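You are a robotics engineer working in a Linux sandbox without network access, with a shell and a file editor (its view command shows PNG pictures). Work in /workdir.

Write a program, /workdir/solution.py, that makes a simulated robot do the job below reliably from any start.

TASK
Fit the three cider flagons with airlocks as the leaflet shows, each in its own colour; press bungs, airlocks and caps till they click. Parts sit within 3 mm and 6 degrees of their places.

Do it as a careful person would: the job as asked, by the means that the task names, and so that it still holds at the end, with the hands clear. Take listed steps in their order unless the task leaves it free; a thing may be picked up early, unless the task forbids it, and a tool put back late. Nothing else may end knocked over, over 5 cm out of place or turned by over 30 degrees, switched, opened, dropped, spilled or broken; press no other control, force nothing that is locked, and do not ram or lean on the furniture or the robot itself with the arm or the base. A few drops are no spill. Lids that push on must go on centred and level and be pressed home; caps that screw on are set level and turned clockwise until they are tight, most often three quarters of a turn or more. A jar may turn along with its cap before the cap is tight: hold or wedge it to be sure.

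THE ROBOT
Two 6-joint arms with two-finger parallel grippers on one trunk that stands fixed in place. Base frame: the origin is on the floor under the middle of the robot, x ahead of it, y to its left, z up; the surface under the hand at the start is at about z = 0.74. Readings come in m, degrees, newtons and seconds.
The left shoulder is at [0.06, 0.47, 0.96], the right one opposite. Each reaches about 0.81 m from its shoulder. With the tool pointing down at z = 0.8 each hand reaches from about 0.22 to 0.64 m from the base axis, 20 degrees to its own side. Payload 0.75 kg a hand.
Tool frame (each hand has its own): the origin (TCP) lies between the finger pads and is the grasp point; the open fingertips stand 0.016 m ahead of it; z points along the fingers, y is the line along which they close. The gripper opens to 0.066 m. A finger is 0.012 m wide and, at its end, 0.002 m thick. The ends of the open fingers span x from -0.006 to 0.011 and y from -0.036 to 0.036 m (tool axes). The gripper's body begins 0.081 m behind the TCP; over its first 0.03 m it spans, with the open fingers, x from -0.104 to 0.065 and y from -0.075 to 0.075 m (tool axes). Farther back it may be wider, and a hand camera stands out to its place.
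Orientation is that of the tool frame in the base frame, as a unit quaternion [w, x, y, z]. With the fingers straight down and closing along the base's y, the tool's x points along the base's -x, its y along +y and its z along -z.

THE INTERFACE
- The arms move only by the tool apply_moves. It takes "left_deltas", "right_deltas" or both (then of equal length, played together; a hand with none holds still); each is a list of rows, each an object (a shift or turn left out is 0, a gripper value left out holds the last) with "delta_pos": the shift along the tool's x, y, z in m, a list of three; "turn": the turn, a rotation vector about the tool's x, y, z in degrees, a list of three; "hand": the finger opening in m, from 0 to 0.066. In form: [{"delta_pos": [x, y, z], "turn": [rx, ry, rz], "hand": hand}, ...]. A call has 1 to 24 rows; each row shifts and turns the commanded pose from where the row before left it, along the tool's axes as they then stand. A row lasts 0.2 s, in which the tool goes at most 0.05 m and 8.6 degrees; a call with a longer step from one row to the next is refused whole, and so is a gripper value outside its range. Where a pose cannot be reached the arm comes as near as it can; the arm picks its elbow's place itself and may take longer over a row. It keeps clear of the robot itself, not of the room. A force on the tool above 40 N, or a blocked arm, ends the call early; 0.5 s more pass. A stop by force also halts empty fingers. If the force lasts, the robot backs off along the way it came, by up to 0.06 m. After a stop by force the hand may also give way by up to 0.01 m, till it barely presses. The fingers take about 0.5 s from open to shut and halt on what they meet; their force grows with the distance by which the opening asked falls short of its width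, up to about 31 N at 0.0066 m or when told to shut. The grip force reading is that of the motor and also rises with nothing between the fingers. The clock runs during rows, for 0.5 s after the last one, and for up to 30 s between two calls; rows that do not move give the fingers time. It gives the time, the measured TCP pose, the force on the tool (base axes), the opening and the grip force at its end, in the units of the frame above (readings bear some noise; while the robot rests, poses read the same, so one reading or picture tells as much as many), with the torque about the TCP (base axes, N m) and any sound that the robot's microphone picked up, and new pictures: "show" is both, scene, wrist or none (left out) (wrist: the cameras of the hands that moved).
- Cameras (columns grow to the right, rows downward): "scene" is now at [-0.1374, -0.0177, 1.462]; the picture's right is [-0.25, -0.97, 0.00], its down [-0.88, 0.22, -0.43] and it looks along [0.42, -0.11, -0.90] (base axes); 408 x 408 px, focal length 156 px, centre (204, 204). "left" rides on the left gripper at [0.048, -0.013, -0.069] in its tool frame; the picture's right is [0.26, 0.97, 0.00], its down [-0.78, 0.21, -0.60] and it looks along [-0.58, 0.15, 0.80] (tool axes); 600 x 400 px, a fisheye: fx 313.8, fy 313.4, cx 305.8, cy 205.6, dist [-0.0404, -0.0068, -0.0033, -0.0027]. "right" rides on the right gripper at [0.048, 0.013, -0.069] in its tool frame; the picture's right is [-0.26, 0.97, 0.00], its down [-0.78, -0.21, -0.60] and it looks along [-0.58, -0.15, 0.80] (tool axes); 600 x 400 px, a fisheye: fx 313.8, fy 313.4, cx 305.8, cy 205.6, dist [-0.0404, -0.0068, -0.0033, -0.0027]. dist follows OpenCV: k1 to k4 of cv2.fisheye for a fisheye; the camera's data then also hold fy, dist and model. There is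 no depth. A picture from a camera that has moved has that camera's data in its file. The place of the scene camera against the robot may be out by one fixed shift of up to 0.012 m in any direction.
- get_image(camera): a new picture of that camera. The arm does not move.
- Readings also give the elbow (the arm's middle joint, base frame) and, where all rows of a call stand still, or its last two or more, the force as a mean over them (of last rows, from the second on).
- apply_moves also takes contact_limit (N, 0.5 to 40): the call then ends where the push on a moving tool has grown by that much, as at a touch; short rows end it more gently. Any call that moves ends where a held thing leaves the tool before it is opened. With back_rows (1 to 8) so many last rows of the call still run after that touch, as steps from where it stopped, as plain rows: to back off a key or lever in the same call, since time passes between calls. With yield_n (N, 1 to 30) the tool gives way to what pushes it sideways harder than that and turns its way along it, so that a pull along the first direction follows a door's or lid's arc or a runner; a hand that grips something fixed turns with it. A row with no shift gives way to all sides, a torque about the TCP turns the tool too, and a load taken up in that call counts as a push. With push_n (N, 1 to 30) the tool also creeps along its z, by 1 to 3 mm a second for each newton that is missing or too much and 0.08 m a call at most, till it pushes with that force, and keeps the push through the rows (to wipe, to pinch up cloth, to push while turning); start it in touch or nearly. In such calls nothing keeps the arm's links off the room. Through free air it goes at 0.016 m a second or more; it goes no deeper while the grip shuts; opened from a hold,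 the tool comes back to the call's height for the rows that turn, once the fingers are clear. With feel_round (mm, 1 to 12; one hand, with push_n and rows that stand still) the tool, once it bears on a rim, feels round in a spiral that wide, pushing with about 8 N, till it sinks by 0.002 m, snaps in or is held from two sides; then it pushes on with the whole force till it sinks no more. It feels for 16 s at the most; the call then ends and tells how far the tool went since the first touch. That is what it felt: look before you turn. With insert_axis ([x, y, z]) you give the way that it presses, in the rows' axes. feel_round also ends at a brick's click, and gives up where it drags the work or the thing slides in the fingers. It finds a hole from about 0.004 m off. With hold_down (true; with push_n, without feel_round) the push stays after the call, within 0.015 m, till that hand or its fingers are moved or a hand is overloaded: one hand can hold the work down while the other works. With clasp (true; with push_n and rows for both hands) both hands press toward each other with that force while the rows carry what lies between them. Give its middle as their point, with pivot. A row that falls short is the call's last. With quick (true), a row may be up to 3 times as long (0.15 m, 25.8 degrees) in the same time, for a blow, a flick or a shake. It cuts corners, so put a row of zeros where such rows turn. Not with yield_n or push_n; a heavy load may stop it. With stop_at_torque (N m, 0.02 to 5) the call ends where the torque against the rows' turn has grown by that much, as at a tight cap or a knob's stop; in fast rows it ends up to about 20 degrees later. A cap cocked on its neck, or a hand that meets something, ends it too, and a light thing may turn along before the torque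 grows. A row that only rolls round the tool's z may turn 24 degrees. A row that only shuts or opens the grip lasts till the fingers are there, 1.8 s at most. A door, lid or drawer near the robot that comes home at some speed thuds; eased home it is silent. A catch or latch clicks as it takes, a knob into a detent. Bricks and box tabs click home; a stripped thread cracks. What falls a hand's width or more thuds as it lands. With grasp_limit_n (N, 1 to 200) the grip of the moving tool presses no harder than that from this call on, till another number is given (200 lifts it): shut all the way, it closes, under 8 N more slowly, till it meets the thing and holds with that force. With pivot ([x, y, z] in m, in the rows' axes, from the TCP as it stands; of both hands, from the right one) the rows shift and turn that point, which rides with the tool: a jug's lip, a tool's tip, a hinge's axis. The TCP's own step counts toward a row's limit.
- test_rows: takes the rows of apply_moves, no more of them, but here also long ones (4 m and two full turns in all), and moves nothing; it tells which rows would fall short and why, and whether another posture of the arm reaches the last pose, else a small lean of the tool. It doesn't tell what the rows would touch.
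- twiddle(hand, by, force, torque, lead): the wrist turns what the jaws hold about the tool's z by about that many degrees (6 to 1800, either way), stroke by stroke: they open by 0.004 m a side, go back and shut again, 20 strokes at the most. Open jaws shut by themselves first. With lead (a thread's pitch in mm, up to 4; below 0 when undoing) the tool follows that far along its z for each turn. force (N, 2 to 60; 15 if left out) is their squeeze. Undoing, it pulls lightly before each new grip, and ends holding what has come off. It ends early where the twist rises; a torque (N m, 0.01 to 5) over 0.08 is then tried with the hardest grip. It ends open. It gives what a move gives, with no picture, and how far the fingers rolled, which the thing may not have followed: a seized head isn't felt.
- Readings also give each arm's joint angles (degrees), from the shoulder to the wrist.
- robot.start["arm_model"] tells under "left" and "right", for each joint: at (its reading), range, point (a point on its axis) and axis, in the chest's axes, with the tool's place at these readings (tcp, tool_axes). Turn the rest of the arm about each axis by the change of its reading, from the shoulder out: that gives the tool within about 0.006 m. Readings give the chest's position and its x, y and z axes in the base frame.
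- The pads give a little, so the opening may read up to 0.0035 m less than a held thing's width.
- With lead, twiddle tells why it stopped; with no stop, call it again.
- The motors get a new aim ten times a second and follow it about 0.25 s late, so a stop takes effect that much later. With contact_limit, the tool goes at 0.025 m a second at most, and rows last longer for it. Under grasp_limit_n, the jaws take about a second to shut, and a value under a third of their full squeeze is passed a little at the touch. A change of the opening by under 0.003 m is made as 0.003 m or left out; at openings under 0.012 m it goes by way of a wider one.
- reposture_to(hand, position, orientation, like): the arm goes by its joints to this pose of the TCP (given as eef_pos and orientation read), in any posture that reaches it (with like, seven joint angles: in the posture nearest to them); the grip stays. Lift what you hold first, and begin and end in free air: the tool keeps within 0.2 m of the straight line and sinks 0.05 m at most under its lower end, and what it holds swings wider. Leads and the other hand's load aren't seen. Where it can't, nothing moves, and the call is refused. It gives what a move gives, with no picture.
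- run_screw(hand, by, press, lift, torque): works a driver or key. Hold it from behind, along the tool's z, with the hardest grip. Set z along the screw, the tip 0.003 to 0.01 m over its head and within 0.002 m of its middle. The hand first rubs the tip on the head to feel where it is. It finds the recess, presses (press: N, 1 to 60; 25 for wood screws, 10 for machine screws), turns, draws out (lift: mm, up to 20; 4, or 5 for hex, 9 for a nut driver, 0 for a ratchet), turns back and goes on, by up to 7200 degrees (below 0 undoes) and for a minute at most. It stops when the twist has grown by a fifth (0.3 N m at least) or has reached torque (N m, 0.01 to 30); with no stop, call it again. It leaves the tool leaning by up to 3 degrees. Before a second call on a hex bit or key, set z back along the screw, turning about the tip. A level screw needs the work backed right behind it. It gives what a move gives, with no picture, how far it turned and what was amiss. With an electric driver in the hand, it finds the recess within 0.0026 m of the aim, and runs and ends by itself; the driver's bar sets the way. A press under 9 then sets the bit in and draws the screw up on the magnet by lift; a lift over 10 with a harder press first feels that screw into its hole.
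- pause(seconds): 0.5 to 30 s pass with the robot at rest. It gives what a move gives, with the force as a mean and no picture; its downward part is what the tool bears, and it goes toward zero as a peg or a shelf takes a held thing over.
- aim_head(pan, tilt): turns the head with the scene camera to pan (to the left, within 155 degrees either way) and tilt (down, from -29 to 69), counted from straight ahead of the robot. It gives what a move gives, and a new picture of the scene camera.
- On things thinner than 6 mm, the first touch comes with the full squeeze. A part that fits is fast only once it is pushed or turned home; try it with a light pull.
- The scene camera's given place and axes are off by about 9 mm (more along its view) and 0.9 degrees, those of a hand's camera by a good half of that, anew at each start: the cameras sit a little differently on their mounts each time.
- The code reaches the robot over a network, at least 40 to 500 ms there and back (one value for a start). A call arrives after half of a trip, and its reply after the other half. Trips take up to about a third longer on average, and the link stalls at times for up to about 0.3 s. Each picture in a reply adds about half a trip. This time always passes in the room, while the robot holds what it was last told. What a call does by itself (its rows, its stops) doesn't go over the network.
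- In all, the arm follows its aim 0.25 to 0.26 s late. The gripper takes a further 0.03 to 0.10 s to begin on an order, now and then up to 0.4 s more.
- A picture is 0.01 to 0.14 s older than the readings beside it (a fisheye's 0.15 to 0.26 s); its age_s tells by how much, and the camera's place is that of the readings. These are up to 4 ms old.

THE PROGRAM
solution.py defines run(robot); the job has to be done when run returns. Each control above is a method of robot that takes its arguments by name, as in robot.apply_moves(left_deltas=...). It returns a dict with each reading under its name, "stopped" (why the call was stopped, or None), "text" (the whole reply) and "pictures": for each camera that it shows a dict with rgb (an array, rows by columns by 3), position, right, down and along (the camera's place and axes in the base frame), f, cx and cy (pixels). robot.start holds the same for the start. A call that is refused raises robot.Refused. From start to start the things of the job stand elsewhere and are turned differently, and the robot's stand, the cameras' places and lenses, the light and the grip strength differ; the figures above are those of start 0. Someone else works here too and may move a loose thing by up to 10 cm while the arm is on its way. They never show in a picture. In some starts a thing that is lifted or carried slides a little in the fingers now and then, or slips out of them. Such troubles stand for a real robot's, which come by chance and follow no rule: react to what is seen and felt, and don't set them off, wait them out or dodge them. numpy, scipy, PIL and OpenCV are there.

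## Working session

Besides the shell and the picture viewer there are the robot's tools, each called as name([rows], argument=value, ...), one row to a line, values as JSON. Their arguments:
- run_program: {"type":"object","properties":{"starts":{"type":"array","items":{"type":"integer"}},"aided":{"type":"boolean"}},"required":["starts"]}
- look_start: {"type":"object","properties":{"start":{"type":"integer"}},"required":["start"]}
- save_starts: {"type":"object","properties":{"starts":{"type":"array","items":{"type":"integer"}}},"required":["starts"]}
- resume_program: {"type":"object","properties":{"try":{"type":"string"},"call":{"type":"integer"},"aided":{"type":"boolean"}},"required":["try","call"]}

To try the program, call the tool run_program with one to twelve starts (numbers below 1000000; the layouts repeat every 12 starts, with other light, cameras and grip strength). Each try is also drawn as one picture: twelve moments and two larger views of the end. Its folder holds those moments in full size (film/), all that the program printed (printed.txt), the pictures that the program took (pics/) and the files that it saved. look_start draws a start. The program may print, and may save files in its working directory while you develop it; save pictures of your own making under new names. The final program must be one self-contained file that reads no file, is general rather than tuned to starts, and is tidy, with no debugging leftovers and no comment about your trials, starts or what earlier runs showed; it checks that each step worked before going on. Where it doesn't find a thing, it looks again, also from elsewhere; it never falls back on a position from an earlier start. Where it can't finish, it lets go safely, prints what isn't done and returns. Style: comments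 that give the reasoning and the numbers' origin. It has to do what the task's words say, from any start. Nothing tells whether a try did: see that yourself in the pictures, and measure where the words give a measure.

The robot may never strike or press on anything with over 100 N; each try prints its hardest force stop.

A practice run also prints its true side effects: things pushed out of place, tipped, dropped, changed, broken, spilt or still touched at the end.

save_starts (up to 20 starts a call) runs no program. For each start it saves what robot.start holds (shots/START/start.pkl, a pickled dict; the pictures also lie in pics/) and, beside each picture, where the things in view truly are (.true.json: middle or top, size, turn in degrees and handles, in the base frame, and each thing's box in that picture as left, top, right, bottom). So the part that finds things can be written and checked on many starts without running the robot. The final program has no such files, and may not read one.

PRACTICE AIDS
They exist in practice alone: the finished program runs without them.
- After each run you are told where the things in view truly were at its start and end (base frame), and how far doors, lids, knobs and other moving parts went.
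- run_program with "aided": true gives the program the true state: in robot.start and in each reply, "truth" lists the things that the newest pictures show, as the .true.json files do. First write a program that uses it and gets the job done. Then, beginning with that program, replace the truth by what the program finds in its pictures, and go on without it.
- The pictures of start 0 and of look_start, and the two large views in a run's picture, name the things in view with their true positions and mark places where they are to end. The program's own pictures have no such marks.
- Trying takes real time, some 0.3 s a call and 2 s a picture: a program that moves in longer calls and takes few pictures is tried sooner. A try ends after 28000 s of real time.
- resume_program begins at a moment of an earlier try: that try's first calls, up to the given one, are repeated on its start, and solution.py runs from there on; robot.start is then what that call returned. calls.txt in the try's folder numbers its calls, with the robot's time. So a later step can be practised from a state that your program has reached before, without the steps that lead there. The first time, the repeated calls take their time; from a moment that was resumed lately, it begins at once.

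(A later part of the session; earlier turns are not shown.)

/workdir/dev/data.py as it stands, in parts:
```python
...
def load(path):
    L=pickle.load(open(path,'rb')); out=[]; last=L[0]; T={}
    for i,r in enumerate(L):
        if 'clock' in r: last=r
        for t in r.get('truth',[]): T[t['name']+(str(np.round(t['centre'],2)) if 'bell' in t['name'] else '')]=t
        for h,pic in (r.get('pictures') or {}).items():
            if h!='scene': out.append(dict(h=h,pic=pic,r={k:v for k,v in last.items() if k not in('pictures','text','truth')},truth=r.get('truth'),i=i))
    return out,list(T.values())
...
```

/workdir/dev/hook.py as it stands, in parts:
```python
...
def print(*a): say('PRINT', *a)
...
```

```bash
cd /workdir/runs; awk '$1>=690 && $1<=785' 029_start6/log.txt | grep -vE "see_row|grip" | cut -c1-130 | awk 'NR<=28 || NR>70'; awk '$1>=119 && $1<=132' 029_start1/log.txt | cut -c1-150;  awk '$1>=42 && $1<=54' 029_start6/log.txt | cut -c1-150
```

```text
690        go1 z 971.8 miss [-0.4 -0.2 -0.6] F [-6.6 -7.4 -5.6] 
691        go1 z 968.3 miss [ 0.1 -0.3  0.6] F [14.6 16.8  2.1] 
692        go1 z 964.8 miss [ 0.1 -0.3 -0.3] F [3.  3.6 3.9] 
693        go1 z 963.3 miss [ 0.1  0.2 -0.7] F [-1.9 -2.8  1.1] 
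694      v125 see_held green cap q 0.88 n 120 moved [ 0. -0.  0.] 0.1° est-true [ 1.9  3.3 -0.4] ttilt 0
694    line_up off 0.5 in 8.0
697 press_home green cap clock 1249.0
697 arrive left lean 20 roll 0 cost 0.2 q [-52  41  45   2  73   1] clock 1249.0
701      v126 see_fitted green cap q 0.95 n 161 moved [ 0.3 -0.2  0.5] 0.7° est-true [2.  1.7 3.1] ttilt 0
702        go6 z 992.5 miss [-0.3  0.7 -0.9] F [ 13.2 -16.9   3.8] 
703        go1 z 987.0 miss [-0.2  1.1 -1.4] F [-6.9  9.5 -4.3] 
704        go1 z 987.0 miss [ 0.7 -0.5 -0.6] F [-10.8  14.7  -5.2] 
705        go1 z 981.5 miss [ 0.5  0.2 -0.1] F [ 13.7 -17.7   4. ] 
707 PRINT fitting the green cap: the green cap did not click
707 press_home green cap clock 1271.1
707 arrive right lean 20 roll 0 cost 0.1 q [51 41 45 -2 76 -4] clock 1271.1
711      v127 see_fitted green cap q 0.84 n 143 moved [-0.1  0.3  0.8] 0.4° est-true [2.  3.3 0.7] ttilt 0
712        go6 z 989.8 miss [-0.1 -0.4 -0.6] F [14.  17.7  3.1] 
713        go1 z 984.6 miss [-0.3  0.2  1.7] F [ 8.3 10.   4.6] 
714        go1 z 984.6 miss [-0.5  0.4  1.2] F [5.8 7.4 3.5] 
715        go1 z 984.6 miss [-0.6  0.3  1.1] F [6.3 8.7 4.3] 
716        go1 z 984.6 miss [-0.2  0.  -3.6] F [2.9 3.5 5.9] 
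717        go1 z 984.6 miss [-1.  -0.3 -2.2] F [-12.6 -15.9  -6. ] 
718        go1 z 978.8 miss [-0.8 -0.3  0.1] F [14.4 18.5  4.9] 
720 PRINT fitting the green cap: the green cap did not click
720 press_home green cap clock 1296.5
720 arrive left lean 20 roll 0 cost 0.2 q [-54  42  44   8  74 -16] clock 1296.5
724      v128 see_fitted green cap q 0.82 n 138 moved [ 0.4 -0.1  0. ] 0.3° est-true [2.6 1.6 2.5] ttilt 0
776        go1 z 981.5 miss [-0.1 -0.   0. ] F [ 11.7 -16.9   3.4] 
777   !! snap None 
778 take purple cap [ 540.  -260.   751.5] clock 1419.7
778 arrive right lean 10 roll 0 cost 0.0 q [24 43 83 -3 46  0] clock 1419.7
782      v134 see_loose purple cap q 0.86 n 154 moved [ 1.   0.6 -0.6] 0.4° est-true [ 5.   2.6 -0.1] ttilt 0
783        go5 z 784.8 miss [1.1 1.7 1.2] F [1.6 0.3 4.2] 
784      v135 see_loose purple cap q 0.88 n 151 moved [-0.1 -0.1  0.2] 0.3° est-true [4.9 2.5 0.7] ttilt 0
785        go1 z 775.8 miss [0.6 0.5 0.2] F [-7.1 -2.5  3.3] 
124      v31 see_loose purple ring q 0.95 n 219 moved [0.3 2.5 1.1] 0.5° est-true [1.3 3.5 1.1] ttilt 0
125        go5 z 783.5 miss [-0.1  0.1 -0.4] F [2.6 2.9 4.5] 
126      v32 see_loose purple ring q 0.03 n 8 moved [ 1.5  0.1 -0.8] 0.1° est-true [  7.8 100.5  -0.8] ttilt 0
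126      v32 see_loose purple ring q 0.03 n 8 moved [-0.3 -4.1 -2.3] 1.2° est-true [ 7.5 96.4 -3.1] ttilt 0
126 PRINT fitting the purple ring: the purple ring is not where it was
129 take purple ring [ 297.5 -175.6  746. ] clock 291.4
129 arrive right lean 10 roll 0 cost 0.2 q [  48   30  112   10   43 -115] clock 291.4
132      v34 see_loose purple ring q 0.98 n 227 moved [-1.7  0.4  0.2] 0.2° est-true [1.8 2.8 0.2] ttilt 0
44 row [451.8   4.5 880. ] 0.38132347961449825 ['purple', 'green', 'red'] [(array([ 448., -318.]), 0), (array([732. , -15.9]), 6)] [array([-0.4, -0.2,
44 prepare ring clock 77.3
44 take purple airlock [329.8 -72.  757. ] clock 77.3
44 arrive right lean -35 roll -0 cost 0.1 q [ 67  53  70 -33  80 -49] clock 77.3
48      v18 see_loose purple airlock q 0.00 n 0 moved [0. 0. 0.] 0.0° est-true [ 27.8 -95.    0. ] ttilt 90
48      v18 see_loose purple airlock q 0.00 n 0 moved [0. 0. 0.] 0.0° est-true [ 27.8 -95.    0. ] ttilt 90
48 PRINT moving the purple airlock: the purple airlock is not where it was
```

```bash
cd /workdir/runs; grep -l "pop" 0*/log.txt; for f in $(grep -l pop 02[239]_*/log.txt); do echo == $f; grep -B5 -A4 "pop" $f | grep -v "see_row" | cut -c1-120; done | head -120
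```

```text
018_start0/log.txt
021_start8/log.txt
022_start0/log.txt
022_start2/log.txt
023_start6/log.txt
029_start3/log.txt
029_start4/log.txt
029_start6/log.txt
== 022_start0/log.txt
673        go1 z 969.0 miss [ 0.8 -0.6  1.1] F [2.2 2.8 1.1]
674        go1 z 967.5 miss [ 0.6 -0.3  0.3] F [0.9 1.2 3.6]
675      v125 see_held red cap q 0.80 n 113 moved [-0.1 -0.   0. ] 0.2° est-true [-0.3 -0.2  4.2] ttilt 0
675    line_up off 0.4 in 6.8
676   !! pop None 
677   !! snap None 
678 press_home red cap clock 1049.1
679      v126 see_fitted red cap q 0.81 n 132 moved [0.7 0.3 1.5] 1.2° est-true [-1.4 -0.9  5.2] ttilt 0
== 022_start2/log.txt
602        go1 z 983.7 miss [0.3 0.2 0.7] F [13.5 10.7  2.8]
603        go1 z 978.4 miss [0.2 0.3 0.2] F [8.6 9.5 6.4]
604        push [458.2 -98.2 978.5] F [5.  4.4 5.4]
605        push [457.9 -98.5 978.4] F [3.8 3.1 7.6]
606        push [457.6 -98.9 978. ] F [4.4 4.2 9.7]
607   !! snap, pop None 
607        push [457.6 -99.1 977.2] F [ 6.8  6.2 13.7]
608   !! snap None 
609 take purple cap [ 323.9 -208.4  751.5] clock 986.0
609 arrive right lean 10 roll 0 cost 0.2 q [ 50  27 115 -15  42 107] clock 986.0
== 023_start6/log.txt
730    line_up off 0.3 in -4.0
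731        go1 z 972.3 miss [-0.6 -0.2  1.3] F [10.8 13.4  1.2]
732        go1 z 972.3 miss [-0.6 -0.3 -1.1] F [14.7 18.6  2.8]
733        go1 z 972.3 miss [ 0.2  0.3 -0.4] F [6.  6.7 1.7]
734        go1 z 968.8 miss [-0.   0.1  2.4] F [11.1 12.9  1.9]
735   !! pop None 
735        go8 z 968.8 miss [-0.9 -0.1 -2.8] F [15.1 17.8  3. ]
738 press_home green cap clock 1254.0
739      v123 see_fitted green cap q 0.89 n 153 moved [ 0.5 -0.   1. ] 0.3° est-true [2.6 3.  0.4] ttilt 0
--
770        go1 z 973.5 miss [-0.2 -0.5 -0.9] F [-1.1  0.4 -1.5]
771        go1 z 973.5 miss [ 0.8 -1.  -0.3] F [ 0.8  0.9 -1. ]
772        go1 z 970.0 miss [-0.1 -0.4 -1.6] F [5.2 4.4 6.9]
773        go1 z 966.5 miss [-0.1 -0.3  1.6] F [0.7 0.8 5. ]
774        go1 z 965.0 miss [ 0.1 -0.2  2.9] F [3.  1.9 6.4]
775   !! pop None 
775        go8 z 965.0 miss [-1.1 -0.1 -0.5] F [ 4.9  5.2 -3.6]
778 press_home purple cap clock 1309.9
779      v129 see_fitted purple cap q 0.87 n 156 moved [1.  0.6 0.3] 0.4° est-true [3.8 2.8 0. ] ttilt 0
--
807      v135 see_held red cap q 0.31 n 34 moved [-0.7 -0.5  0.1] 2.1° est-true [0.6 2.5 2.2] ttilt 0
807      v135 see_held red cap q 0.30 n 41 moved [-0.1  0.5  1.3] 5.0° est-true [1.8 4.2 2. ] ttilt 0
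807      v135 see_held red cap q 0.27 n 30 moved [ 0.7  0.8 -1.2] 6.2° est-true [2.1 3.9 1.1] ttilt 0
807    line_up off 0.3 in 5.8
808   !! pop None 
809   !! snap None 
810 press_home red cap clock 1365.9
811      v136 see_fitted red cap q 0.89 n 137 moved [ 1.6  1.7 -1. ] 0.2° est-true [1.5 3.4 0.3] ttilt 0
== 029_start3/log.txt
881        go1 z 974.1 miss [-0.3 -0.6 -1. ] F [ 9.8 12.4 -0.9] 
882        go1 z 974.1 miss [ 0.2 -1.  -0.4] F [14.9 18.1  1.9] 
883        go1 z 974.1 miss [ 1.1 -0.9 -0.4] F [ 1.4  0.1 -1.4] 
884        go1 z 970.6 miss [-0.1 -0.1  0.9] F [5.3 6.5 6. ] 
885        go1 z 967.1 miss [-0.1 -0.2  1.6] F [3.1 3.3 5.1] 
886   !! pop None 
886        go1 z 965.6 miss [ 0.2 -0.3  0. ] F [1.9 1.3 4. ] 
887   !! snap None 
889 press_home green cap clock 1631.0
--
911        go1 z 975.9 miss [ 0.8 -1.5 -1.2] F [-2.5 -3.5  0.7] 
912        go1 z 975.9 miss [ 0.2 -0.5  1. ] F [15.6 14.7  2. ] 
913        go1 z 975.9 miss [ 1.4 -0.5 -2.4] F [-12.9 -13.1  -4.2] 
914        go1 z 972.4 miss [ 0.4 -0.2  1.6] F [13.1 12.4  0.8] 
915        go1 z 968.9 miss [ 1.2 -0.9  3.5] F [6.9 8.1 3.6] 
916   !! pop None 
916        go8 z 968.9 miss [-0.8 -1.3  1.2] F [14.9 14.6  2.8] 
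919 press_home purple cap clock 1683.2
920      v143 see_fitted purple cap q 0.84 n 145 moved [ 0.5 -0.1  0.5] 0.5° est-true [ 4.2 -1.6  3.9] ttilt 0
== 029_start4/log.txt
817        go1 z 981.7 miss [ 0.6 -0.2  1.9] F [-5.8 -6.  -1.9] 
818        go1 z 968.2 miss [ 0.5 -0.4 -4.2] F [3.7 2.9 4. ] 
819      v126 see_held white bell q 0.87 n 144 moved [ 0.2  0.3 -0.1] 0.1° est-true [ 5.3 -3.1  5. ] ttilt 1
819    line_up off 0.9 in 30.6
822   !! pop None 
822 press_home white bell clock 1430.9
823 find_row  clock 1431.8
866 PRINT stopped: the flagons are not to be seen
== 029_start6/log.txt
854      v146 see_held red cap q 0.25 n 29 moved [1.7 2.5 4.1] 10.4° est-true [1.5 5.  6.2] ttilt 0
854      v146 see_held red cap q 0.30 n 41 moved [-2.6 -1.4  0.4] 9.0° est-true [-0.4  4.2  1.6] ttilt 0
854      v146 see_held red cap q 0.27 n 31 moved [ 2.   2.6 -3.4] 4.6° est-true [ 1.8  5.1 -0.8] ttilt 0
854    line_up off 0.4 in 6.4
855   !! pop None 
857 press_home red cap clock 1548.2
858      v147 see_fitted red cap q 0.94 n 148 moved [0.6 0.4 0.7] 0.1° est-true [ 1.4  3.2 -0.5] ttilt 0
860 PRINT all three airlocks are fitted
```

```bash
cd /workdir; sed -n 1,50p src/20_shapes.py; python - <<'E'
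import pickle,numpy as np
for r in ['022_start0','022_start2','023_start6','029_start1','029_start3','029_start6']:
    D=pickle.load(open(f'runs/{r}/d.pkl','rb'))
    print(r,[(i+1,c['heard']) for i,c in enumerate(D['calls']) if c.get('heard')][6:])
    seen={}
    for L in D['looks'][-22:]:
        for t in L['truth']:
            if t['centre'][2]>.87 and t['name'].split()[-1] in('bung','airlock','cap') and t['centre'][2]<.952:
                v=(round(t['centre'][2]*1000,1),t['tilt']); s=seen.setdefault(t['name'],[])
                if not s or s[-1][1]!=v: s.append((L['call'],v))
    for k in sorted(seen): print('   ',k,seen[k])
E
ls runs/029_start6; ls runs/029_start6/film
```

```text
# ---------------------------------------------------------------- shapes
class Solid:
    """A body of revolution about z, from its outline: (radius, height) in mm, counter-clockwise.
    creases lists the corners that show as a line even where both of their faces are in view;
    cuts lists those where only the model ends."""

    def __init__(self, outline, creases=(), cuts=()):
        self.corners, self.creases, self.cuts = np.array(outline, float) * MM, creases, cuts
        self.ends = np.roll(self.corners, -1, 0)
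        self.normals = unit((self.ends - self.corners)[:, ::-1] * [1, -1])
        self.faces = np.flatnonzero(self.corners[:, 0] + self.ends[:, 0] > 0)

    def cast(self, eye, rays):
        """How far each unit ray from the eye goes till it meets the solid, and on which face."""
        a, b = self.corners[self.faces], self.ends[self.faces]
        flat = a[:, 1] == b[:, 1]
        dz = rays[:, 2:] + 1e-12
        dd, ed, ee = (rays[:, :2] ** 2).sum(1)[:, None], rays[:, :2] @ eye[:2, None], eye[:2] @ eye[:2]
        t = (a[:, 1] - eye[2]) / dz
        rr = ee + 2 * t * ed + t * t * dd
        far = np.where(flat & (t > 0) & ((rr - a[:, 0] ** 2) * (rr - b[:, 0] ** 2) <= 0), t, np.inf)
        slope = (b[:, 0] - a[:, 0]) / (b[:, 1] - a[:, 1] + flat)
        r = a[:, 0] + slope * (eye[2] - a[:, 1])
        A, B = dd - (slope * dz) ** 2 + 1e-15, ed - r * slope * dz
        square = B * B - A * (ee - r * r)
        for sign in (-1, 1):
            t = (sign * np.sqrt(np.abs(square)) - B) / A
            z = eye[2] + t * dz
            far = np.where(~flat & (square > 0) & (t > 0) & (t < far) & ((z - a[:, 1]) * (z - b[:, 1]) <= 0), t, far)
        return far.min(1), self.faces[far.argmin(1)]

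    def outline(self, eye, step):
        """Points a step apart on the lines that the eye could see: rims, creases and the flanks'
        horizons. Gives the points, their tangents, their normals and whether they bound the body."""
        away, toward = max(norm(eye[:2]), 1e-6), np.arctan2(eye[1], eye[0])
        rows = []
        for i in np.flatnonzero(self.corners[:, 0] > 0):
            (r, z), before, after = self.corners[i], self.normals[i - 1], self.normals[i]
            count = int(np.clip(2 * np.pi * r / step, 10, 72))
            phi = (np.arange(count) + 0.5) * 2 * np.pi / count
            one, two = (n[0] * (away * np.cos(phi) - r) + n[1] * (eye[2] - z) > 0 for n in (before, after))
            rim = (one != two) & (before[0] * after[1] > before[1] * after[0])
            keep = (rim & (i not in self.cuts)) | (one & two & (i in self.creases))
            rows.append(np.c_[phi, np.tile([r, z, 0, 0, 1, *unit(before + after)], (count, 1)), rim][keep])
        for a, b, n in zip(self.corners, self.ends, self.normals):
            cosine = (a[0] - n[1] * (eye[2] - a[1]) / n[0]) / away if n[0] > 0 else 1
            count = int(min(norm(b - a) / step + 0.5, 20)) * (abs(cosine) < 1)
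            rows += [[[sign * np.arccos(cosine), *(a + (b - a) * (k + 0.5) / count), *unit(b - a), 0, *n, 1]]
022_start0 [(598, 'snap'), (643, 'snap'), (676, 'pop'), (677, 'snap')]
    green airlock [(559, (909.0, 0))]
    green bung [(559, (879.0, 0))]
    green dust cap [(588, (949.0, 1)), (594, (949.0, 0)), (603, (948.0, 0))]
    purple airlock [(559, (909.0, 0))]
    purple bung [(559, (879.0, 0))]
    purple dust cap [(631, (950.0, 0)), (637, (949.0, 0)), (648, (948.0, 0))]
    red airlock [(559, (909.0, 0))]
    red bung [(559, (879.0, 0))]
    red dust cap [(675, (950.0, 0)), (679, (949.0, 0))]
022_start2 [(607, 'snap, pop'), (608, 'snap'), (646, 'snap'), (685, 'snap')]
    green airlock [(573, (909.0, 0))]
    green bung [(573, (879.0, 0))]
    green dust cap [(594, (949.0, 1)), (600, (949.0, 0)), (612, (948.0, 0))]
    purple airlock [(573, (909.0, 0))]
    purple bung [(573, (879.0, 0))]
    purple dust cap [(635, (950.0, 0)), (641, (949.0, 0)), (651, (948.0, 0))]
    red airlock [(573, (909.0, 0))]
    red bung [(573, (879.0, 0))]
    red dust cap [(680, (949.0, 0))]
023_start6 [(735, 'pop'), (775, 'pop'), (808, 'pop'), (809, 'snap')]
    green airlock [(693, (909.0, 0)), (739, (910.0, 0))]
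    green bung [(693, (879.0, 0)), (739, (880.0, 0))]
    green dust cap [(739, (950.0, 0))]
    purple airlock [(693, (909.0, 0)), (779, (910.0, 0))]
    purple bung [(693, (879.0, 0)), (779, (880.0, 0))]
    purple dust cap [(779, (950.0, 0))]
    red airlock [(693, (909.0, 0))]
    red bung [(693, (879.0, 0))]
    red dust cap [(807, (950.0, 0)), (811, (949.0, 0))]
029_start1 [(719, 'snap'), (760, 'snap'), (803, 'snap')]
    green airlock [(683, (909.0, 0))]
    green bung [(683, (879.0, 0))]
    green dust cap [(708, (949.0, 1)), (714, (949.0, 0)), (724, (948.0, 0))]
    purple airlock [(683, (909.0, 0))]
    purple bung [(683, (879.0, 0))]
    purple dust cap [(748, (950.0, 1)), (754, (949.0, 0)), (765, (948.0, 0))]
    red airlock [(683, (909.0, 0))]
    red bung [(683, (879.0, 0))]
    red dust cap [(792, (949.0, 1)), (798, (949.0, 0))]
029_start3 [(886, 'pop'), (887, 'snap'), (916, 'pop'), (993, 'snap')]
    green airlock [(857, (909.0, 0))]
    green bung [(857, (879.0, 0))]
    green dust cap [(890, (949.0, 0))]
    purple airlock [(857, (909.0, 0)), (920, (910.0, 0))]
    purple bung [(857, (879.0, 0)), (920, (880.0, 0))]
    purple dust cap [(920, (950.0, 0))]
    red airlock [(857, (909.0, 0))]
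    red bung [(857, (879.0, 0))]
    red dust cap [(977, (949.0, 1)), (983, (949.0, 0))]
029_start6 [(777, 'snap'), (818, 'snap'), (855, 'pop')]
    green airlock [(701, (909.0, 0))]
    green bung [(701, (879.0, 0))]
    green dust cap [(701, (949.0, 0))]
    purple airlock [(701, (909.0, 0))]
    purple bung [(701, (879.0, 0))]
    purple dust cap [(802, (951.0, 1)), (808, (949.0, 0))]
    red airlock [(701, (909.0, 0))]
    red bung [(701, (879.0, 0))]
    red dust cap [(854, (949.0, 0))]
calls.txt
d.pkl
film
film.png
log.txt
pics
printed.txt
solution.py
00_0s.png
01_37s.png
02_120s.png
03_186s.png
04_257s.png
05_376s.png
06_572s.png
07_786s.png
08_970s.png
09_1135s.png
10_1398s.png
11_1557s.png
```

```bash
cd /workdir; sed -n 51,95p src/20_shapes.py; cat src/30_view.py; for r in 022_start0 022_start2 029_start1 029_start3 029_start6; do awk '/take .* cap/{c=1} /prepare/{c=0} /insert/{if(c)p=1} /press_home|put_down/{p=0} p&&/line_up|!!|go[18] z 9[67]/{printf "%s | ", ($2=="line_up"? "OFF "$4" in "$6 : ($2=="!!"? $3 : $2" "$4" "$6" "$7" "$8" "$9))} /press_home .* cap/{print ""}' runs/$r/log.txt | cut -c1-600; done | grep . | head -16
```

```text
                     for sign in (-1, 1) for k in range(count)]
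        phi, r, z, out, up, around, n_out, n_up, bound = np.concatenate(rows).T
        c, s = np.cos(phi + toward), np.sin(phi + toward)
        return (np.c_[r * c, r * s, z], np.c_[out * c - around * s, out * s + around * c, up],
                np.c_[n_out * c, n_out * s, n_up], bound > 0)


# The parts about their middles, as they stand on the flagon, and the flagon about its mouth.
# All were measured in hand-camera pictures.
SOLIDS = {
    'ring': Solid([(19.5, -4.5), (21, -6), (28, -6), (28, 6), (21, 6), (19.5, 4.5)], (3, 5)),
    'bung': Solid([(4.7, -13), (10.5, -13), (12, -11.5), (12, 1), (18, 1), (18, 13), (6.2, 13), (4.7, 11.5)], (5, 7)),
    'airlock': Solid([(0, -35), (2.8, -35), (4.3, -33.5), (4.3, -17), (8, -17), (8, -11), (17, -5), (17, 1),
                      (5, 1), (5, 31), (0, 31)], (6, 7)),
    'chamber': Solid([(14.6, 1), (17, 1), (17, 35), (14.6, 35)], (2,)),
    'bell': Solid([(0, 19.5), (9.3, 19.5), (9.3, -21.5), (11, -21.5), (11, 19.5), (9, 21.5), (0, 21.5)], (4, 5)),
    'cap': Solid([(0, 9.5), (17.5, 9.5), (17.5, -11.5), (20.7, -11.5), (20.7, 9.5), (19.2, 11.5), (0, 11.5)], (5,)),
    'flagon': Solid([(0, -100), (45.3, -100), (45.3, -62), (44.5, -53), (37.8, -43), (30, -35), (18, -29),
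                     (18, 0), (13.9, 0), (12.4, -1.5), (12.4, -45), (0, -45)], (7, 9), (1,))}
COLOURS = ('red', 'green', 'purple')
MOUTH, PITCH = TABLE + 0.14, 0.11

# A piece is a solid with its paint, at a place in the axes of the rigid body that it is part of.
# One without paint only hides others.
Piece = namedtuple('Piece', 'solid paint at')


def pieces_of(kind, colour, at=np.zeros(3)):
    return [Piece(SOLIDS[kind], colour, at)] + [Piece(SOLIDS['chamber'], 'clear', at)] * (kind == 'airlock')


# A finger as cross-sections (z, x from, x to, y from, y to) in mm of the tool frame, with y counted
# outward from the pad; taken from its outline in the hand camera.
FINGER = np.array([[16, -2.5, 7.3, 0, 1.9], [-15, -14, 13.5, 3, 15.4], [-30, -20, 18, 4.5, 22],
                   [-55, -35, 24, 7, 33], [-75, -35, 15, 0, 33]]) * MM


def section(row):
    z, x0, x1, y0, y1 = row
    return [[x, y, z] for x in (x0, x1) for y in (y0, y1)]


FINGER_PLANES = [ConvexHull(section(a) + section(b)).equations for a, b in zip(FINGER, FINGER[1:])]


# ---------------------------------------------------------------- pictures
class View:
    """A picture of a hand camera, placed by the arm's present calibration."""

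    def __init__(self, arm, picture):
        self.arm, self.q, self.width = arm, arm.q, arm.read('width')
        self.f, self.centre = np.array([picture['f'], picture['fy']]), np.array([picture['cx'], picture['cy']])
        self.dist = picture['dist']
        self.rgb = cv2.GaussianBlur(picture['rgb'].astype(np.float32) / 255, (0, 0), 0.6)
        hue, self.tint, self.light = cv2.split(cv2.cvtColor(cv2.GaussianBlur(self.rgb, (0, 0), 0.6), cv2.COLOR_RGB2HSV))
        lit = ramp(self.light * self.tint, 0.025, 0.05)
        # Per paint: its hue, the half widths of full and of no trust, and the least saturation.
        bands = {'red': (-2, 11, 17, 0.25), 'green': (125, 25, 40, 0.17), 'purple': (277, 22, 35, 0.17),
                 'brown': (27, 12, 20, 0.22)}
        self.paint = {name: ramp(np.abs(wrap(hue - mid)), none, full) * ramp(self.tint, pale, pale + 0.15) * lit
                      for name, (mid, full, none, pale) in bands.items()}
        self.place()

    def place(self, q=None):
        self.tcp, self.tool = self.arm.pose(self.q if q is None else q)
        self.eye, self.axes = self.tcp + self.tool @ self.arm.lens, self.tool @ self.arm.lens_axes

    def bend(self, theta):
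        return theta * np.polyval(list(self.dist[::-1]) + [1], theta * theta)

    def project(self, points):
        X = (points - self.eye) @ self.axes
        r = norm(X[..., :2]) + 1e-12
        return self.centre + self.f * X[..., :2] * (self.bend(np.minimum(np.arctan2(r, X[..., 2]), 1.35)) / r)[..., None]

    def rays(self, uv):
        x = (uv - self.centre) / self.f
        theta = r = norm(x) + 1e-12
        for _ in range(6):
            theta = np.minimum(theta * r / self.bend(theta), 1.35)
        return np.concatenate([x * (np.sin(theta) / r)[..., None], np.cos(theta)[..., None]], -1) @ self.axes.T

    def on_level(self, uv, z):
        ray = self.rays(uv)
        return self.eye + ray * ((z - self.eye[2]) / np.minimum(ray[..., 2], -0.05))[..., None]

    @staticmethod
    def sample(image, uv):
        """The image at a two-dimensional array of pixel positions."""
        return cv2.remap(image, uv.astype(np.float32), None, cv2.INTER_LINEAR, borderMode=cv2.BORDER_REPLICATE)

    def inside(self, uv, border=4):
        """The fisheye's image circle ends at about 0.96 focal lengths."""
        size = np.array(self.light.shape[::-1])
        return ((uv > border) & (uv < size - 1 - border)).all(-1) & (norm((uv - self.centre) / self.f) < 0.96)

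    def behind_fingers(self, points, pad=1.0 * MM):
        hidden = np.zeros(points.shape[:-1], bool)
        for side, planes in itertools.product((-1, 1), FINGER_PLANES):
            a, b = ((p * [1, side, 1] - [0, self.width / 2, 0]) @ planes[:, :3].T + planes[:, 3] - pad
                    for p in (self.arm.lens, (points - self.tcp) @ self.tool))
            cut = a / np.where(a == b, 1e-12, a - b)
            enter = np.where(a > 0, np.where(b > 0, 2, cut), 0).max(-1)
            hidden |= enter < np.where((a <= 0) & (b > 0), cut, 1).min(-1)
        return hidden

    def shows(self, points, border=4):
        return self.inside(self.project(points), border) & ~self.behind_fingers(points)

    def depths(self, pieces, pos, R, rays):
        """For each piece of a rigid body, how far the rays go till they meet it."""
        back = np.linalg.inv(R).T
        return np.array([p.solid.cast((self.eye - pos) @ back - p.at, rays @ back)[0] for p in pieces])

    def outline(self, pieces, pos, R, others=()):
        """The visible outline of a rigid body: points, their pixels, the outward pixel directions,
        the piece of each, and whether its paint ends there. others are bodies that may hide it."""
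        found = []
        for i, piece in enumerate(pieces):
            eye = np.linalg.solve(R, self.eye - pos) - piece.at
            if piece.paint:
                P, T, N, bound = piece.solid.outline(eye, 2.5 * norm(eye) / self.f[0])
                found.append(np.c_[(P + piece.at) @ R.T + pos, T @ R.T, N @ R.T, bound, np.full(len(P), i)])
        found = np.concatenate(found)
        found = found[self.shows(found[:, :3])]
        P, T, N, bound, owner = found[:, :3], found[:, 3:6], found[:, 6:9], found[:, 9] > 0, found[:, 10].astype(int)
        beside = P + 0.15 * MM * N - self.eye
        paints = np.array([str(p.paint) for p in pieces] + [str(p.paint) for body in others for p in body[0]])
        depth = np.concatenate([self.depths(*body, unit(beside)) for body in [(pieces, pos, R), *others]])
        before, clear = depth < norm(beside) - 0.3 * MM, (paints == 'clear')[:, None]
        alike = np.isfinite(depth) & (paints[:, None] == paints[owner])
        bound &= ~(before & clear).any(0) & ~alike.any(0)
        uv = self.project(P)
        across = unit(self.project(P + 1e-4 * T) - uv)[:, ::-1] * [1, -1]
        across *= np.where(((self.project(P + 1e-4 * N) - uv) * across).sum(1) < 0, -1, 1)[:, None]
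        seen = ~(before & ~clear).any(0)
        return P[seen], uv[seen], across[seen], owner[seen], bound[seen]

    def edges(self, uv, across, reach, paints):
        """The distance in pixels from each point to the likeliest edge within reach, NaN for none.
        Where a paint is named, the edge has to be one at which that paint ends."""
        steps = np.arange(-reach - 3, reach + 3.01, 0.5)
        lines = uv[:, None] + steps[:, None] * across[:, None]
        rgb = self.sample(self.rgb, lines)
        slope, steps = norm(rgb[:, 7:-5] - rgb[:, 5:-7]), steps[6:-6]
        score = np.sqrt(slope) * np.exp(-(steps / reach) ** 2)
        for name in set(paints) & set(COLOURS):
            share = self.sample(self.paint[name], lines[paints == name])
            score[paints == name] *= ramp(share[:, 2:-10] - share[:, 10:-2], 0.3, 0.8)
        peak = (slope[:, 1:-1] >= slope[:, :-2]) & (slope[:, 1:-1] >= slope[:, 2:]) & (slope[:, 1:-1] > 0.018)
        score = score[:, 1:-1] * peak
        i, j = np.arange(len(uv)), score.argmax(1) + 1
        left, top, right = slope[i, j - 1], slope[i, j], slope[i, j + 1]
        return np.where(score.max(1) > 0, steps[j] + 0.25 * (left - right) / np.minimum(left - 2 * top + right, -1e-6), np.nan)


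Fit = namedtuple('Fit', 'pos R spread quality count')


def finest(fits):
    return max(fits, key=lambda f: f.quality)


def doubt(shift, turn, axes=np.eye(3)):
    """Covariance of a pose from its spreads along (mm) and about (degrees) the given axes."""
    both = np.kron(np.eye(2), axes)
    return both @ np.diag(np.r_[np.ones(3) * shift * MM, np.ones(3) * np.radians(turn)] ** 2) @ both.T


def fit(view, pieces, pos, R, prior, reaches=(10, 6, 4, 2, 2), others=(), nudge=np.zeros(6)):
    """Move a rigid body till its outline lies on the picture's edges. quality is the share of the
    outline that found an edge within a pixel; a clear piece's faint lines don't count toward it."""
    start, trust = (pos, R), np.linalg.inv(prior)
    pos, R = pos + nudge[:3], turn_by(nudge[3:]) @ R
    for reach in reaches:
        P, uv, across, owner, bound = view.outline(pieces, pos, R, others)
        if len(P) < 12:
            return Fit(*start, prior, 0.0, 0)
        paints = np.array([str(p.paint) for p in pieces])[owner]
        off = view.edges(uv, across, reach, np.where(bound, paints, ''))
        G = np.stack([((view.project(P + 1e-4 * e) - uv) * across).sum(1) / 1e-4 for e in np.eye(3)], 1)
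        J = np.c_[G, np.cross(P - pos, G)]
        weight, off = np.isfinite(off) * np.where(bound & (paints != 'clear'), 2.0, 1.0), np.nan_to_num(off)
        home, step = np.r_[start[0] - pos, turn_of(start[1] @ np.linalg.inv(R))], np.zeros(6)
        for scale in (reach, reach / 2, max(reach / 4, 0.5)):
            w = weight / (1 + ((off - J @ step) / scale) ** 2) ** 2
            spread = np.linalg.inv(J.T @ (J * w[:, None]) + trust)
            step = spread @ (J.T @ (w * off) + trust @ home)
        pos, R = pos + step[:3], turn_by(step[3:]) @ R
    good, counts = (weight > 0) & (np.abs(off - J @ step) < 1), paints != 'clear'
    return Fit(pos, R, spread, good[counts].sum() / max(counts.sum(), 12), int(good.sum()))


def measure(view, body, prior, others=()):
    """The best of several fits, since rims a few millimetres apart look alike. They start where the
    outline meets most contrast, on a grid along the three ways in which the prior moves it farthest."""
    P, uv, across = view.outline(*body, others)[:3]
    if len(P) < 12:
        return Fit(*body[1:], prior, 0.0, 0)
    P, uv, across = (a[::len(P) // 150 + 1] for a in (P, uv, across))
    root = np.linalg.cholesky(prior)
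    flow = np.stack([view.project(P + (n[:3] + np.cross(n[3:], P - body[1])) / 100) - uv for n in root.T], -1) * 100
    _, pixels, ways = np.linalg.svd((flow * across[..., None]).sum(1) / np.sqrt(len(P)), full_matrices=False)
    grid = np.array(list(itertools.product(*(np.arange(-n, n + 1) * 2.6 / max(n, 1) for n in np.minimum(2 * pixels[:3], 16).astype(int)))))
    grid = grid[norm(grid) < 3]
    at = uv + np.einsum('nij,gj->gni', flow, grid @ ways[:3])
    contrast = norm(view.sample(view.rgb, at + 1.5 * across) - view.sample(view.rgb, at - 1.5 * across))
    score, starts = ramp(contrast, 0.01, 0.1).mean(1) - 0.004 * norm(grid) ** 2, [np.zeros(3)]
    for _ in range(3):
        starts.append(grid[score.argmax()])
        score[norm((grid - starts[-1]) * pixels[:3]) < 3] = -1
    return finest([fit(view, *body, prior, (6, 4, 3, 2, 2), others, root @ (start @ ways[:3])) for start in starts])


# Straight edges of a finger that its camera sees (mm; y outward from the pad), with the stretch of
# each that is free of corners. The first two face the gap and show only from within it.
FINGER_EDGES = [((-2.5, 0, 16), (-19.1, 4.5, -30), 0.08, 1.0, 24), ((7.3, 0, 16), (-2.5, 0, 16), 0.25, 0.8, 5),
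                ((13.5, 15.4, -15), (7.3, 1.9, 16), 0.0, 0.88, 20)]


def locate_camera(arm, views):
    """Where the camera truly sits on the hand, from the dark fingers at more than one opening."""
    given, given_axes = arm.lens, arm.lens_axes

    def pixels(view, x, points):
        arm.lens, arm.lens_axes = given + x[:3], turn_by(x[3:]) @ given_axes
        view.place()
        return view.project(points @ view.tool.T + view.tcp)

    def lines(x, margin):
        for view, side in itertools.product(views, (-1, 1)):
            unseen = side * (given[1] + x[1]) > view.width / 2 - margin
            for a, b, low, high, count in FINGER_EDGES[2 * unseen:]:
                points = (a + np.linspace(low, high, count)[:, None] * np.subtract(b, a)) * MM
                points = (points + [0, view.width / 2, 0]) * [1, side, 1]
                uv = pixels(view, x, points)
                yield view, points, uv, -side * unit(np.gradient(uv, axis=0))[:, ::-1] * [1, -1]

    # First try every shift out to four times the stated error, for the one with the most contrast.
    shifts = np.array(list(itertools.product(np.arange(-18, 19, 2) * MM, repeat=3)))
    x, contrast = np.zeros(6), 0
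    for view, points, _, across in lines(x, 10 * MM):
        uv = pixels(view, x, points - shifts[:, None])
        contrast += (view.sample(view.light, uv + 6 * across) - view.sample(view.light, uv - 6 * across)).sum(1)
    x[:3] = shifts[contrast.argmax()]
    trust = np.linalg.inv(doubt(5, 0.35))
    for reach in (10, 8, 6, 4, 3, 2):
        J, misses = [], []
        for view, points, uv, across in lines(x, 4 * MM):
            off = view.edges(uv, across, reach, np.full(len(uv), ''))
            beside = uv + across * (np.nan_to_num(off) + np.array([[2], [-2]]))[..., None]
            outer, inner = view.sample(view.light, beside)
            ok = np.isfinite(off) & view.inside(uv) & (outer > inner + 0.06)
            J.append(np.stack([((pixels(view, x + 1e-5 * e, points) - uv) * across).sum(1)[ok] for e in np.eye(6)], 1) / 1e-5)
            misses.append(off[ok])
        J, misses = np.concatenate(J), np.concatenate(misses)
        w = 0.3 / (1 + (3 * misses / reach) ** 2)
        x = x + np.linalg.solve(J.T @ (J * w[:, None]) + trust, J.T @ (w * misses) - trust @ x)
    for view in views:
        pixels(view, x, np.zeros(3))
    return np.mean(np.abs(misses) < 1)
OFF 0.5 in -47.2 | go1 976.9 [ 0.5 -0.8 -0.4] | OFF 0.9 in -4.6 | go1 973.2 [0. 0.7 0.4] F | go1 973.2 [ 0.1 -0.6 -0.1] | go1 969.7 [-0.4 -0.4 0.4] F | go1 966.2 [-0.1 -0.1 0.7] F | go1 964.7 [-0.2 -0.4 0.1] F | OFF 0.4 in 7.2 | 
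OFF 0.9 in -47.1 | go1 978.5 [-0.5 -0.7 -3.2] F | go1 978.5 [ 0. 0.2 -2.6] | go1 978.5 [0.4 0.1 0.1] F | OFF 0.4 in -4.7 | go1 975.6 [-0.5 1.7 -2.7] F | go1 975.6 [-0.5 -0.4 -1.9] F | go1 975.6 [-0.2 -0.1 -0.9] F | go1 975.6 [-0.1 -0.4 -0.4] F | go1 972.1 [ 1.2 -1.4 -0.1] | go1 968.6 [0.1 0.9 0.6] F | go1 967.1 [-0.1 0.2 0.3] F | OFF 0.5 in 6.6 | 
OFF 2.3 in -43.1 | go1 978.3 [ 1. -0.9 -0.7] | go1 978.3 [ 1.2 -1.3 -0.4] | go1 978.3 [ 1.2 -1.7 -0.2] | go1 978.3 [ 1.1 -1.5 0.7] | go1 978.3 [ 1. -0.7 1.2] | OFF 1.4 in -4.9 | go1 976.0 [-0.2 -0. 1.4] F | go1 976.0 [-0.6 -1.1 -0.8] F | go1 976.0 [-1.3 -0. -1.8] F | go1 976.0 [ 3.7 -2.3 2.9] | go1 976.0 [-0.1 1.8 -2.1] F | go1 972.5 [ 0.2 0.7 -0.3] | go1 969.0 [ 0.8 -0.6 1.1] | go1 967.5 [ 0.6 -0.3 0.3] | OFF 0.4 in 6.8 | pop | snap | 
OFF 0.4 in -52.1 | go1 976.3 [-0.3 0.4 -0.4] F | OFF 0.7 in -4.2 | go1 972.8 [-0.3 0.4 0.2] F | go1 969.3 [0.1 0.4 0.4] F | go1 965.8 [ 1. -0.3 1.8] | go1 964.3 [ 0.2 0.2 -0.3] | OFF 0.0 in 7.5 | 
OFF 0.7 in -50.7 | go1 975.2 [-1.4 -0.6 -2.2] F | go1 975.2 [0.6 0.4 2.3] F | go1 975.2 [-0.9 0.3 -1.5] F | go1 975.2 [ 1. 0.2 -0. | OFF 0.5 in -4.7 | go1 972.1 [-0.3 -1.4 -1.9] F | go1 972.1 [-0.5 0.9 0.4] F | go1 972.1 [-0.3 -0. 0.6] F | go1 968.6 [-0.7 -0.3 -0.3] F | go1 965.1 [ 0.2 -0.8 -0.3] | go1 963.6 [-0.1 -0. -0.1] F | OFF 0.3 in 7.4 | 
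OFF 0.7 in -50.1 | go1 974.5 [ 0.2 0.4 -1.6] | go1 974.5 [ 0.2 0.3 -1.4] | go1 974.5 [ 0.2 0.2 -1.3] | go1 974.5 [ 0.2 0.1 -1.1] | OFF 0.6 in -2.8 | go1 972.3 [0.6 0.4 1.1] F | go1 972.3 [-0.2 -1.7 0.1] F | go1 972.3 [0.5 0.1 0.2] F | go1 968.8 [ 1.1 -0.2 1.3] | go1 965.3 [ 0.4 -0.5 2.9] | go8 965.3 [1.2 0.1 2. ] | OFF 1.3 in 3.7 | 
OFF 0.8 in -45.9 | go1 975.6 [-0.9 -0.1 0. ] | OFF 1.1 in -4.5 | go1 972.6 [ 0.7 -2.1 -2.9] | go1 972.6 [-0.6 -1.1 0.9] F | go1 972.6 [ 0.6 0. -2. | go1 972.6 [-0.5 0.4 -1.3] F | go1 972.6 [ 0.9 -0.2 -0.3] | go1 969.1 [ 0.9 -0.1 -1.9] | go1 965.6 [ 0.7 -0.2 0.6] | go1 964.1 [ 1.1 0.2 -1.2] | OFF 0.6 in 8.1 | 
OFF 1.6 in -50.9 | go1 977.5 [-0. 0.7 0.4] F | OFF 1.0 in -4.7 | go1 974.2 [ 0.7 -0.7 0.3] | go1 974.2 [0.1 0.7 0.5] F | go1 974.2 [ 0.6 -0.8 0.4] | go1 974.2 [ 0.1 -0.5 0.2] | go1 970.7 [-0.1 -0.1 0.7] F | go1 967.2 [ 0. -0.5 0.1] | go1 965.7 [ 0.3 -0.1 0.4] | OFF 0.3 in 6.9 | 
OFF 3.2 in -51.1 | go1 976.8 [ 0.8 -1. -1.1] | go1 976.8 [-0.2 -0.9 -0.7] F | go1 976.8 [ 0.8 0.2 -0.9] | OFF 1.0 in -4.0 | go1 973.6 [-0.2 -1. -0.4] F | go1 973.6 [-0.2 -1.3 0.7] F | go1 973.6 [-0.1 -1.2 0.8] F | go1 973.6 [-0. -1. 0.8] F | go1 973.6 [-0. -0.9 0.7] F | go1 970.1 [-0.2 -0.2 -4.2] F | go1 966.6 [ 0. -0. 0.1] | go1 965.1 [ 0.2 -0.3 -0.9] | OFF 0.3 in 8.1 | 
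OFF 1.6 in -37.6 | OFF 0.5 in -5.5 | OFF 0.8 in 24.5 | OFF 5.2 in -34.8 | OFF 1.1 in -5.1 | OFF 1.4 in 23.5 | OFF 4.0 in -36.1 | OFF 0.4 in -5.4 | OFF 0.4 in 25.3 | OFF 24.1 in -40.0 | go1 977.4 [ 1.7 -2.1 -2.1] | go1 977.4 [1.6 0.2 4.4] F | go1 977.4 [ 0.4 -1.3 -2.2] | go1 977.4 [-0. -1.8 -1. ] | go1 977.4 [ 0.4 -1.3 0.1] | OFF 0.9 in -5.0 | go1 974.1 [ 1.3 -0.3 3.2] | go1 974.1 [-0.5 -1.1 -1.4] F | go1 974.1 [-0.3 -0.6 -1. ] | go1 974.1 [ 0.2 -1. -0.4] | go1 974.1 [ 1.1 -0.9 -0.4] | go1 970.6 [-0.1 -0.1 0.9] F | go1 967.1 [-0.1 -0.2 1.6] F | pop | go1 965.6 [ 0.2 -0.3 0. | snap | 
OFF 1.1 in -46.2 | OFF 0.6 in -6.6 | go1 975.9 [ 0.1 -0.7 1.5] | go1 975.9 [-0.7 -2.6 -3.2] F | go1 975.9 [ 0.8 -1.5 -1.2] | go1 975.9 [ 0.2 -0.5 1. | go1 975.9 [ 1.4 -0.5 -2.4] | go1 972.4 [ 0.4 -0.2 1.6] | go1 968.9 [ 1.2 -0.9 3.5] | pop | go8 968.9 [-0.8 -1.3 1.2] F | 
OFF 5.9 in -47.7 | OFF 0.5 in -5.9 | go1 977.6 [-0.4 0.2 0.2] F | go1 974.1 [-0. -0.7 -1. ] | go1 970.6 [ 0.5 -0.1 -1.2] | go1 969.1 [ 0.3 -0.2 -1.4] | OFF 0.2 in 7.7 | 
OFF 0.6 in -36.3 | OFF 0.4 in -3.8 | OFF 1.4 in 25.1 | OFF 17.6 in -28.5 | OFF 1.8 in -3.2 | OFF 1.4 in 21.9 | OFF 2.0 in -34.1 | OFF 0.6 in -5.0 | OFF 0.6 in 24.0 | OFF 12.2 in -46.2 | go1 975.3 [ 0.2 -0.5 -3.7] | go1 975.3 [0.4 0.3 0.9] F | OFF 0.7 in -6.9 | go1 971.8 [0.2 0.1 1.7] F | go1 971.8 [0.1 0.2 1.4] F | go1 971.8 [-0.2 0.6 1.3] F | go1 971.8 [-0.9 0.8 -0.8] F | go1 971.8 [-0.4 -0.2 -0.6] F | go1 968.3 [ 0.1 -0.3 0.6] | go1 964.8 [ 0.1 -0.3 -0.3] | go1 963.3 [ 0.1 0.2 -0.7] | OFF 0.5 in 8.0 | 
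OFF 2.6 in -50.0 | go1 976.1 [ 0.3 -1.4 1.9] | go1 976.1 [ 0.6 -1.1 -1.1] | go1 976.1 [ 0.2 -0.4 -0. | OFF 0.8 in -5.3 | go1 972.7 [ 0.1 0.9 -0.6] | go1 972.7 [ 0.1 0.4 -0.5] | go1 969.2 [ 0.1 -0.3 -1.5] | go1 965.7 [ 0.3 -0.4 0.5] | go1 964.2 [ 0. -0.4 1.5] | OFF 0.4 in 5.8 | 
OFF 23.8 in -41.4 | go1 974.4 [-0.2 -1.1 -1. ] | go1 974.4 [-0.1 -0.7 -1.7] F | go1 974.4 [-0.1 -0.6 -1.7] F | go1 974.4 [-0.1 -0.6 -1.7] F | go1 974.4 [ 0. -0.4 -1.6] | OFF 1.0 in -3.4 | go1 971.0 [-0. -0.7 -0.9] F | go1 971.0 [ 0.3 0. -1. | go1 971.0 [-0.4 -0.2 -3.1] F | go1 971.0 [-0.2 -0.3 0.5] F | go1 967.5 [ 0.2 -0.6 -0. | go1 964.0 [-0. 0.2 -1.5] F | go1 962.5 [-0.5 -0.3 -0.4] F | OFF 0.4 in 6.4 | pop | 
```

```bash
cd /workdir; cat > dev/bells.py <<'E'
import pickle,numpy as np,sys
for r in sys.argv[1:]:
    D=pickle.load(open(f'/workdir/runs/{r}/d.pkl','rb')); seen={}
    for L in D['looks']:
        T=L['truth']
        for a in T:
            if a['name'].endswith('airlock') and .905<a['centre'][2]<.912:
                for b in T:
                    d=(np.array(b['centre'])-a['centre'])*1000
                    if b['name'].endswith('bell') and np.hypot(*d[:2])<10 and d[2]<45:
                        v=tuple(d.round().astype(int).tolist())+(b['tilt'],); s=seen.setdefault(a['name'][:3],[])
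                        if not s or s[-1][1]!=v: s.append((L['call'],v))
    for k in sorted(seen): print(r,k,' '.join('%d:%s'%(c,','.join(map(str,v))) for c,v in seen[k]))
E
python dev/bells.py 022_start0 022_start2 023_start6 029_start1 029_start3 029_start4 029_start6 021_start8; grep -h "see_fitted white" runs/029*/log.txt runs/022*/log.txt| cut -c1-120; cat start0/pics/000_scene.true.json 2>/dev/null | head -c 600; python - <<'E'
import pickle
D=pickle.load(open('/workdir/runs/029_start1/d.pkl','rb'))
print([t for t in D['looks'][-1]['truth'] if 'bell' in t['name'] or 'green' in t['name']])
E
```

```text
022_start0 gre 491:-1,-1,30,1 495:-2,-1,23,0
022_start0 pur 519:-1,0,31,1 523:-2,0,23,0
022_start0 red 555:1,-1,29,1 559:1,-2,23,0 675:0,-2,23,0 679:1,-2,23,0
022_start2 gre 501:1,0,31,0 505:2,-1,23,0 594:1,-1,23,0 600:2,-1,23,0 612:1,-1,23,0
022_start2 pur 537:-1,-1,31,0 541:-1,-1,23,0
022_start2 red 569:-1,0,31,1 573:-1,1,23,0
023_start6 gre 636:-1,1,32,0 640:-1,2,23,0 739:-1,1,23,0
023_start6 pur 666:0,-1,31,0 670:-1,-2,23,0
023_start6 red 701:0,1,28,3 705:-1,0,23,0 807:-1,-1,23,0 811:-2,0,23,0
029_start1 gre 609:-2,0,31,1 613:-3,0,23,0
029_start1 pur 639:0,0,30,1 643:-1,-1,23,0
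029_start1 red 679:-1,0,30,0 683:-1,-1,23,0
029_start3 gre 745:0,2,29,0 749:0,2,23,0 920:-1,2,23,0
029_start3 pur 785:0,-1,30,0 789:0,-1,23,0 920:0,-2,23,0
029_start3 red 849:0,0,31,0 853:0,0,23,0
029_start4 gre 733:-1,-2,31,0 737:0,-2,23,0
029_start4 pur 769:-1,0,29,1 773:-1,-1,23,0
029_start4 red 819:0,-1,26,1
029_start6 gre 594:0,1,30,1 598:-1,2,23,0
029_start6 pur 625:-1,0,31,0 629:0,0,23,0 802:-1,0,23,0
029_start6 red 662:1,0,30,2 666:2,-1,23,0 854:1,-1,23,0
021_start8 gre 814:1,1,30,2 818:1,0,23,0
021_start8 pur 840:1,0,31,3 844:-1,-1,23,0 955:0,-1,23,0 1001:-1,-1,23,0
021_start8 red 880:2,1,27,3 884:1,0,23,0
613      v109 see_fitted white bell q 0.74 n 112 moved [-2.7  0.1  0.8] 0.8° est-true [3.5 3.4 2.4] ttilt 0
643      v116 see_fitted white bell q 0.76 n 115 moved [-1.4 -0.2  0.5] 0.6° est-true [3.7 3.7 1.9] ttilt 0
683      v123 see_fitted white bell q 0.71 n 109 moved [-1.3 -0.4  1.6] 0.6° est-true [2.8 4.1 3.3] ttilt 0
749      v114 see_fitted white bell q 0.79 n 127 moved [-0.5  2.5  0.8] 0.6° est-true [5.9 1.7 4.5] ttilt 0
789      v121 see_fitted white bell q 0.91 n 142 moved [-0.1 -0.9 -0.1] 0.4° est-true [ 3.7 -2.7  4.3] ttilt 0
853      v131 see_fitted white bell q 0.90 n 139 moved [-0.4  0.1  0.1] 0.4° est-true [6.8 1.5 3.6] ttilt 0
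737      v112 see_fitted white bell q 0.84 n 132 moved [ 0.  -1.9 -0.3] 0.5° est-true [ 4.7 -3.9  4.2] ttilt 0
773      v119 see_fitted white bell q 0.83 n 129 moved [-1.3 -0.4 -0.2] 0.4° est-true [ 3.5 -3.7  4. ] ttilt 0
598      v105 see_fitted white bell q 0.73 n 106 moved [-0.9  1.8  0.4] 0.5° est-true [1.7 2.3 3.2] ttilt 0
629      v112 see_fitted white bell q 0.81 n 120 moved [-0.3 -0.4  0.7] 0.7° est-true [1.9 2.  1.3] ttilt 0
666      v119 see_fitted white bell q 0.88 n 108 moved [ 0.7 -1.2  0.5] 0.6° est-true [-0.7  2.1  0.8] ttilt 0
495      v91 see_fitted white bell q 0.83 n 131 moved [-1.6 -1.1  0.3] 0.5° est-true [-0.4 -1.6  4.9] ttilt 0
523      v98 see_fitted white bell q 0.87 n 127 moved [-1.6  0.1 -0.2] 0.2° est-true [-0.6 -2.3  4.7] ttilt 0
559      v105 see_fitted white bell q 0.87 n 133 moved [ 0.5 -2.1  0.5] 0.4° est-true [-1.1 -1.3  4.6] ttilt 0
505      v94 see_fitted white bell q 0.76 n 109 moved [ 1.5 -0.9  0. ] 0.3° est-true [ 4.2 -2.   0.9] ttilt 0
541      v101 see_fitted white bell q 0.80 n 121 moved [-0.8 -1.   0.1] 0.6° est-true [ 5.9 -1.3  1.7] ttilt 0
573      v108 see_fitted white bell q 0.85 n 130 moved [-1.2  0.5  0.9] 1.2° est-true [ 4.7 -1.5  2. ] ttilt 0
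[{'name': 'float bell', 'centre': [0.448, -0.309, 0.932], 'size': [0.022, 0.022, 0.043], 'yaw': -99.0, 'tilt': 0, 'foot_top_z': [0.91, 0.953]}, {'name': 'green neck ring', 'centre': [0.449, -0.198, 0.858], 'size': [0.056, 0.056, 0.012], 'yaw': 25.0, 'tilt': 0, 'foot_top_z': [0.852, 0.864]}, {'name': 'float bell', 'centre': [0.447, -0.198, 0.932], 'size': [0.022, 0.022, 0.043], 'yaw': -146.0, 'tilt': 0, 'foot_top_z': [0.91, 0.953]}, {'name': 'float bell', 'centre': [0.449, -0.089, 0.932], 'size': [0.022, 0.022, 0.043], 'yaw': -156.0, 'tilt': 0, 'foot_top_z': [0.91, 0.953]}, {'name': 'green bung', 'centre': [0.45, -0.198, 0.879], 'size': [0.036, 0.036, 0.026], 'yaw': -143.0, 'tilt': 0, 'foot_top_z': [0.866, 0.892]}, {'name': 'green airlock', 'centre': [0.45, -0.198, 0.909], 'size': [0.034, 0.034, 0.07], 'yaw': -113.0, 'tilt': 0, 'foot_top_z': [0.874, 0.944]}, {'name': 'green dust cap', 'centre': [0.45, -0.198, 0.948], 'size': [0.041, 0.041, 0.023], 'yaw': 82.0, 'tilt': 0, 'foot_top_z': [0.936, 0.959]}]
```

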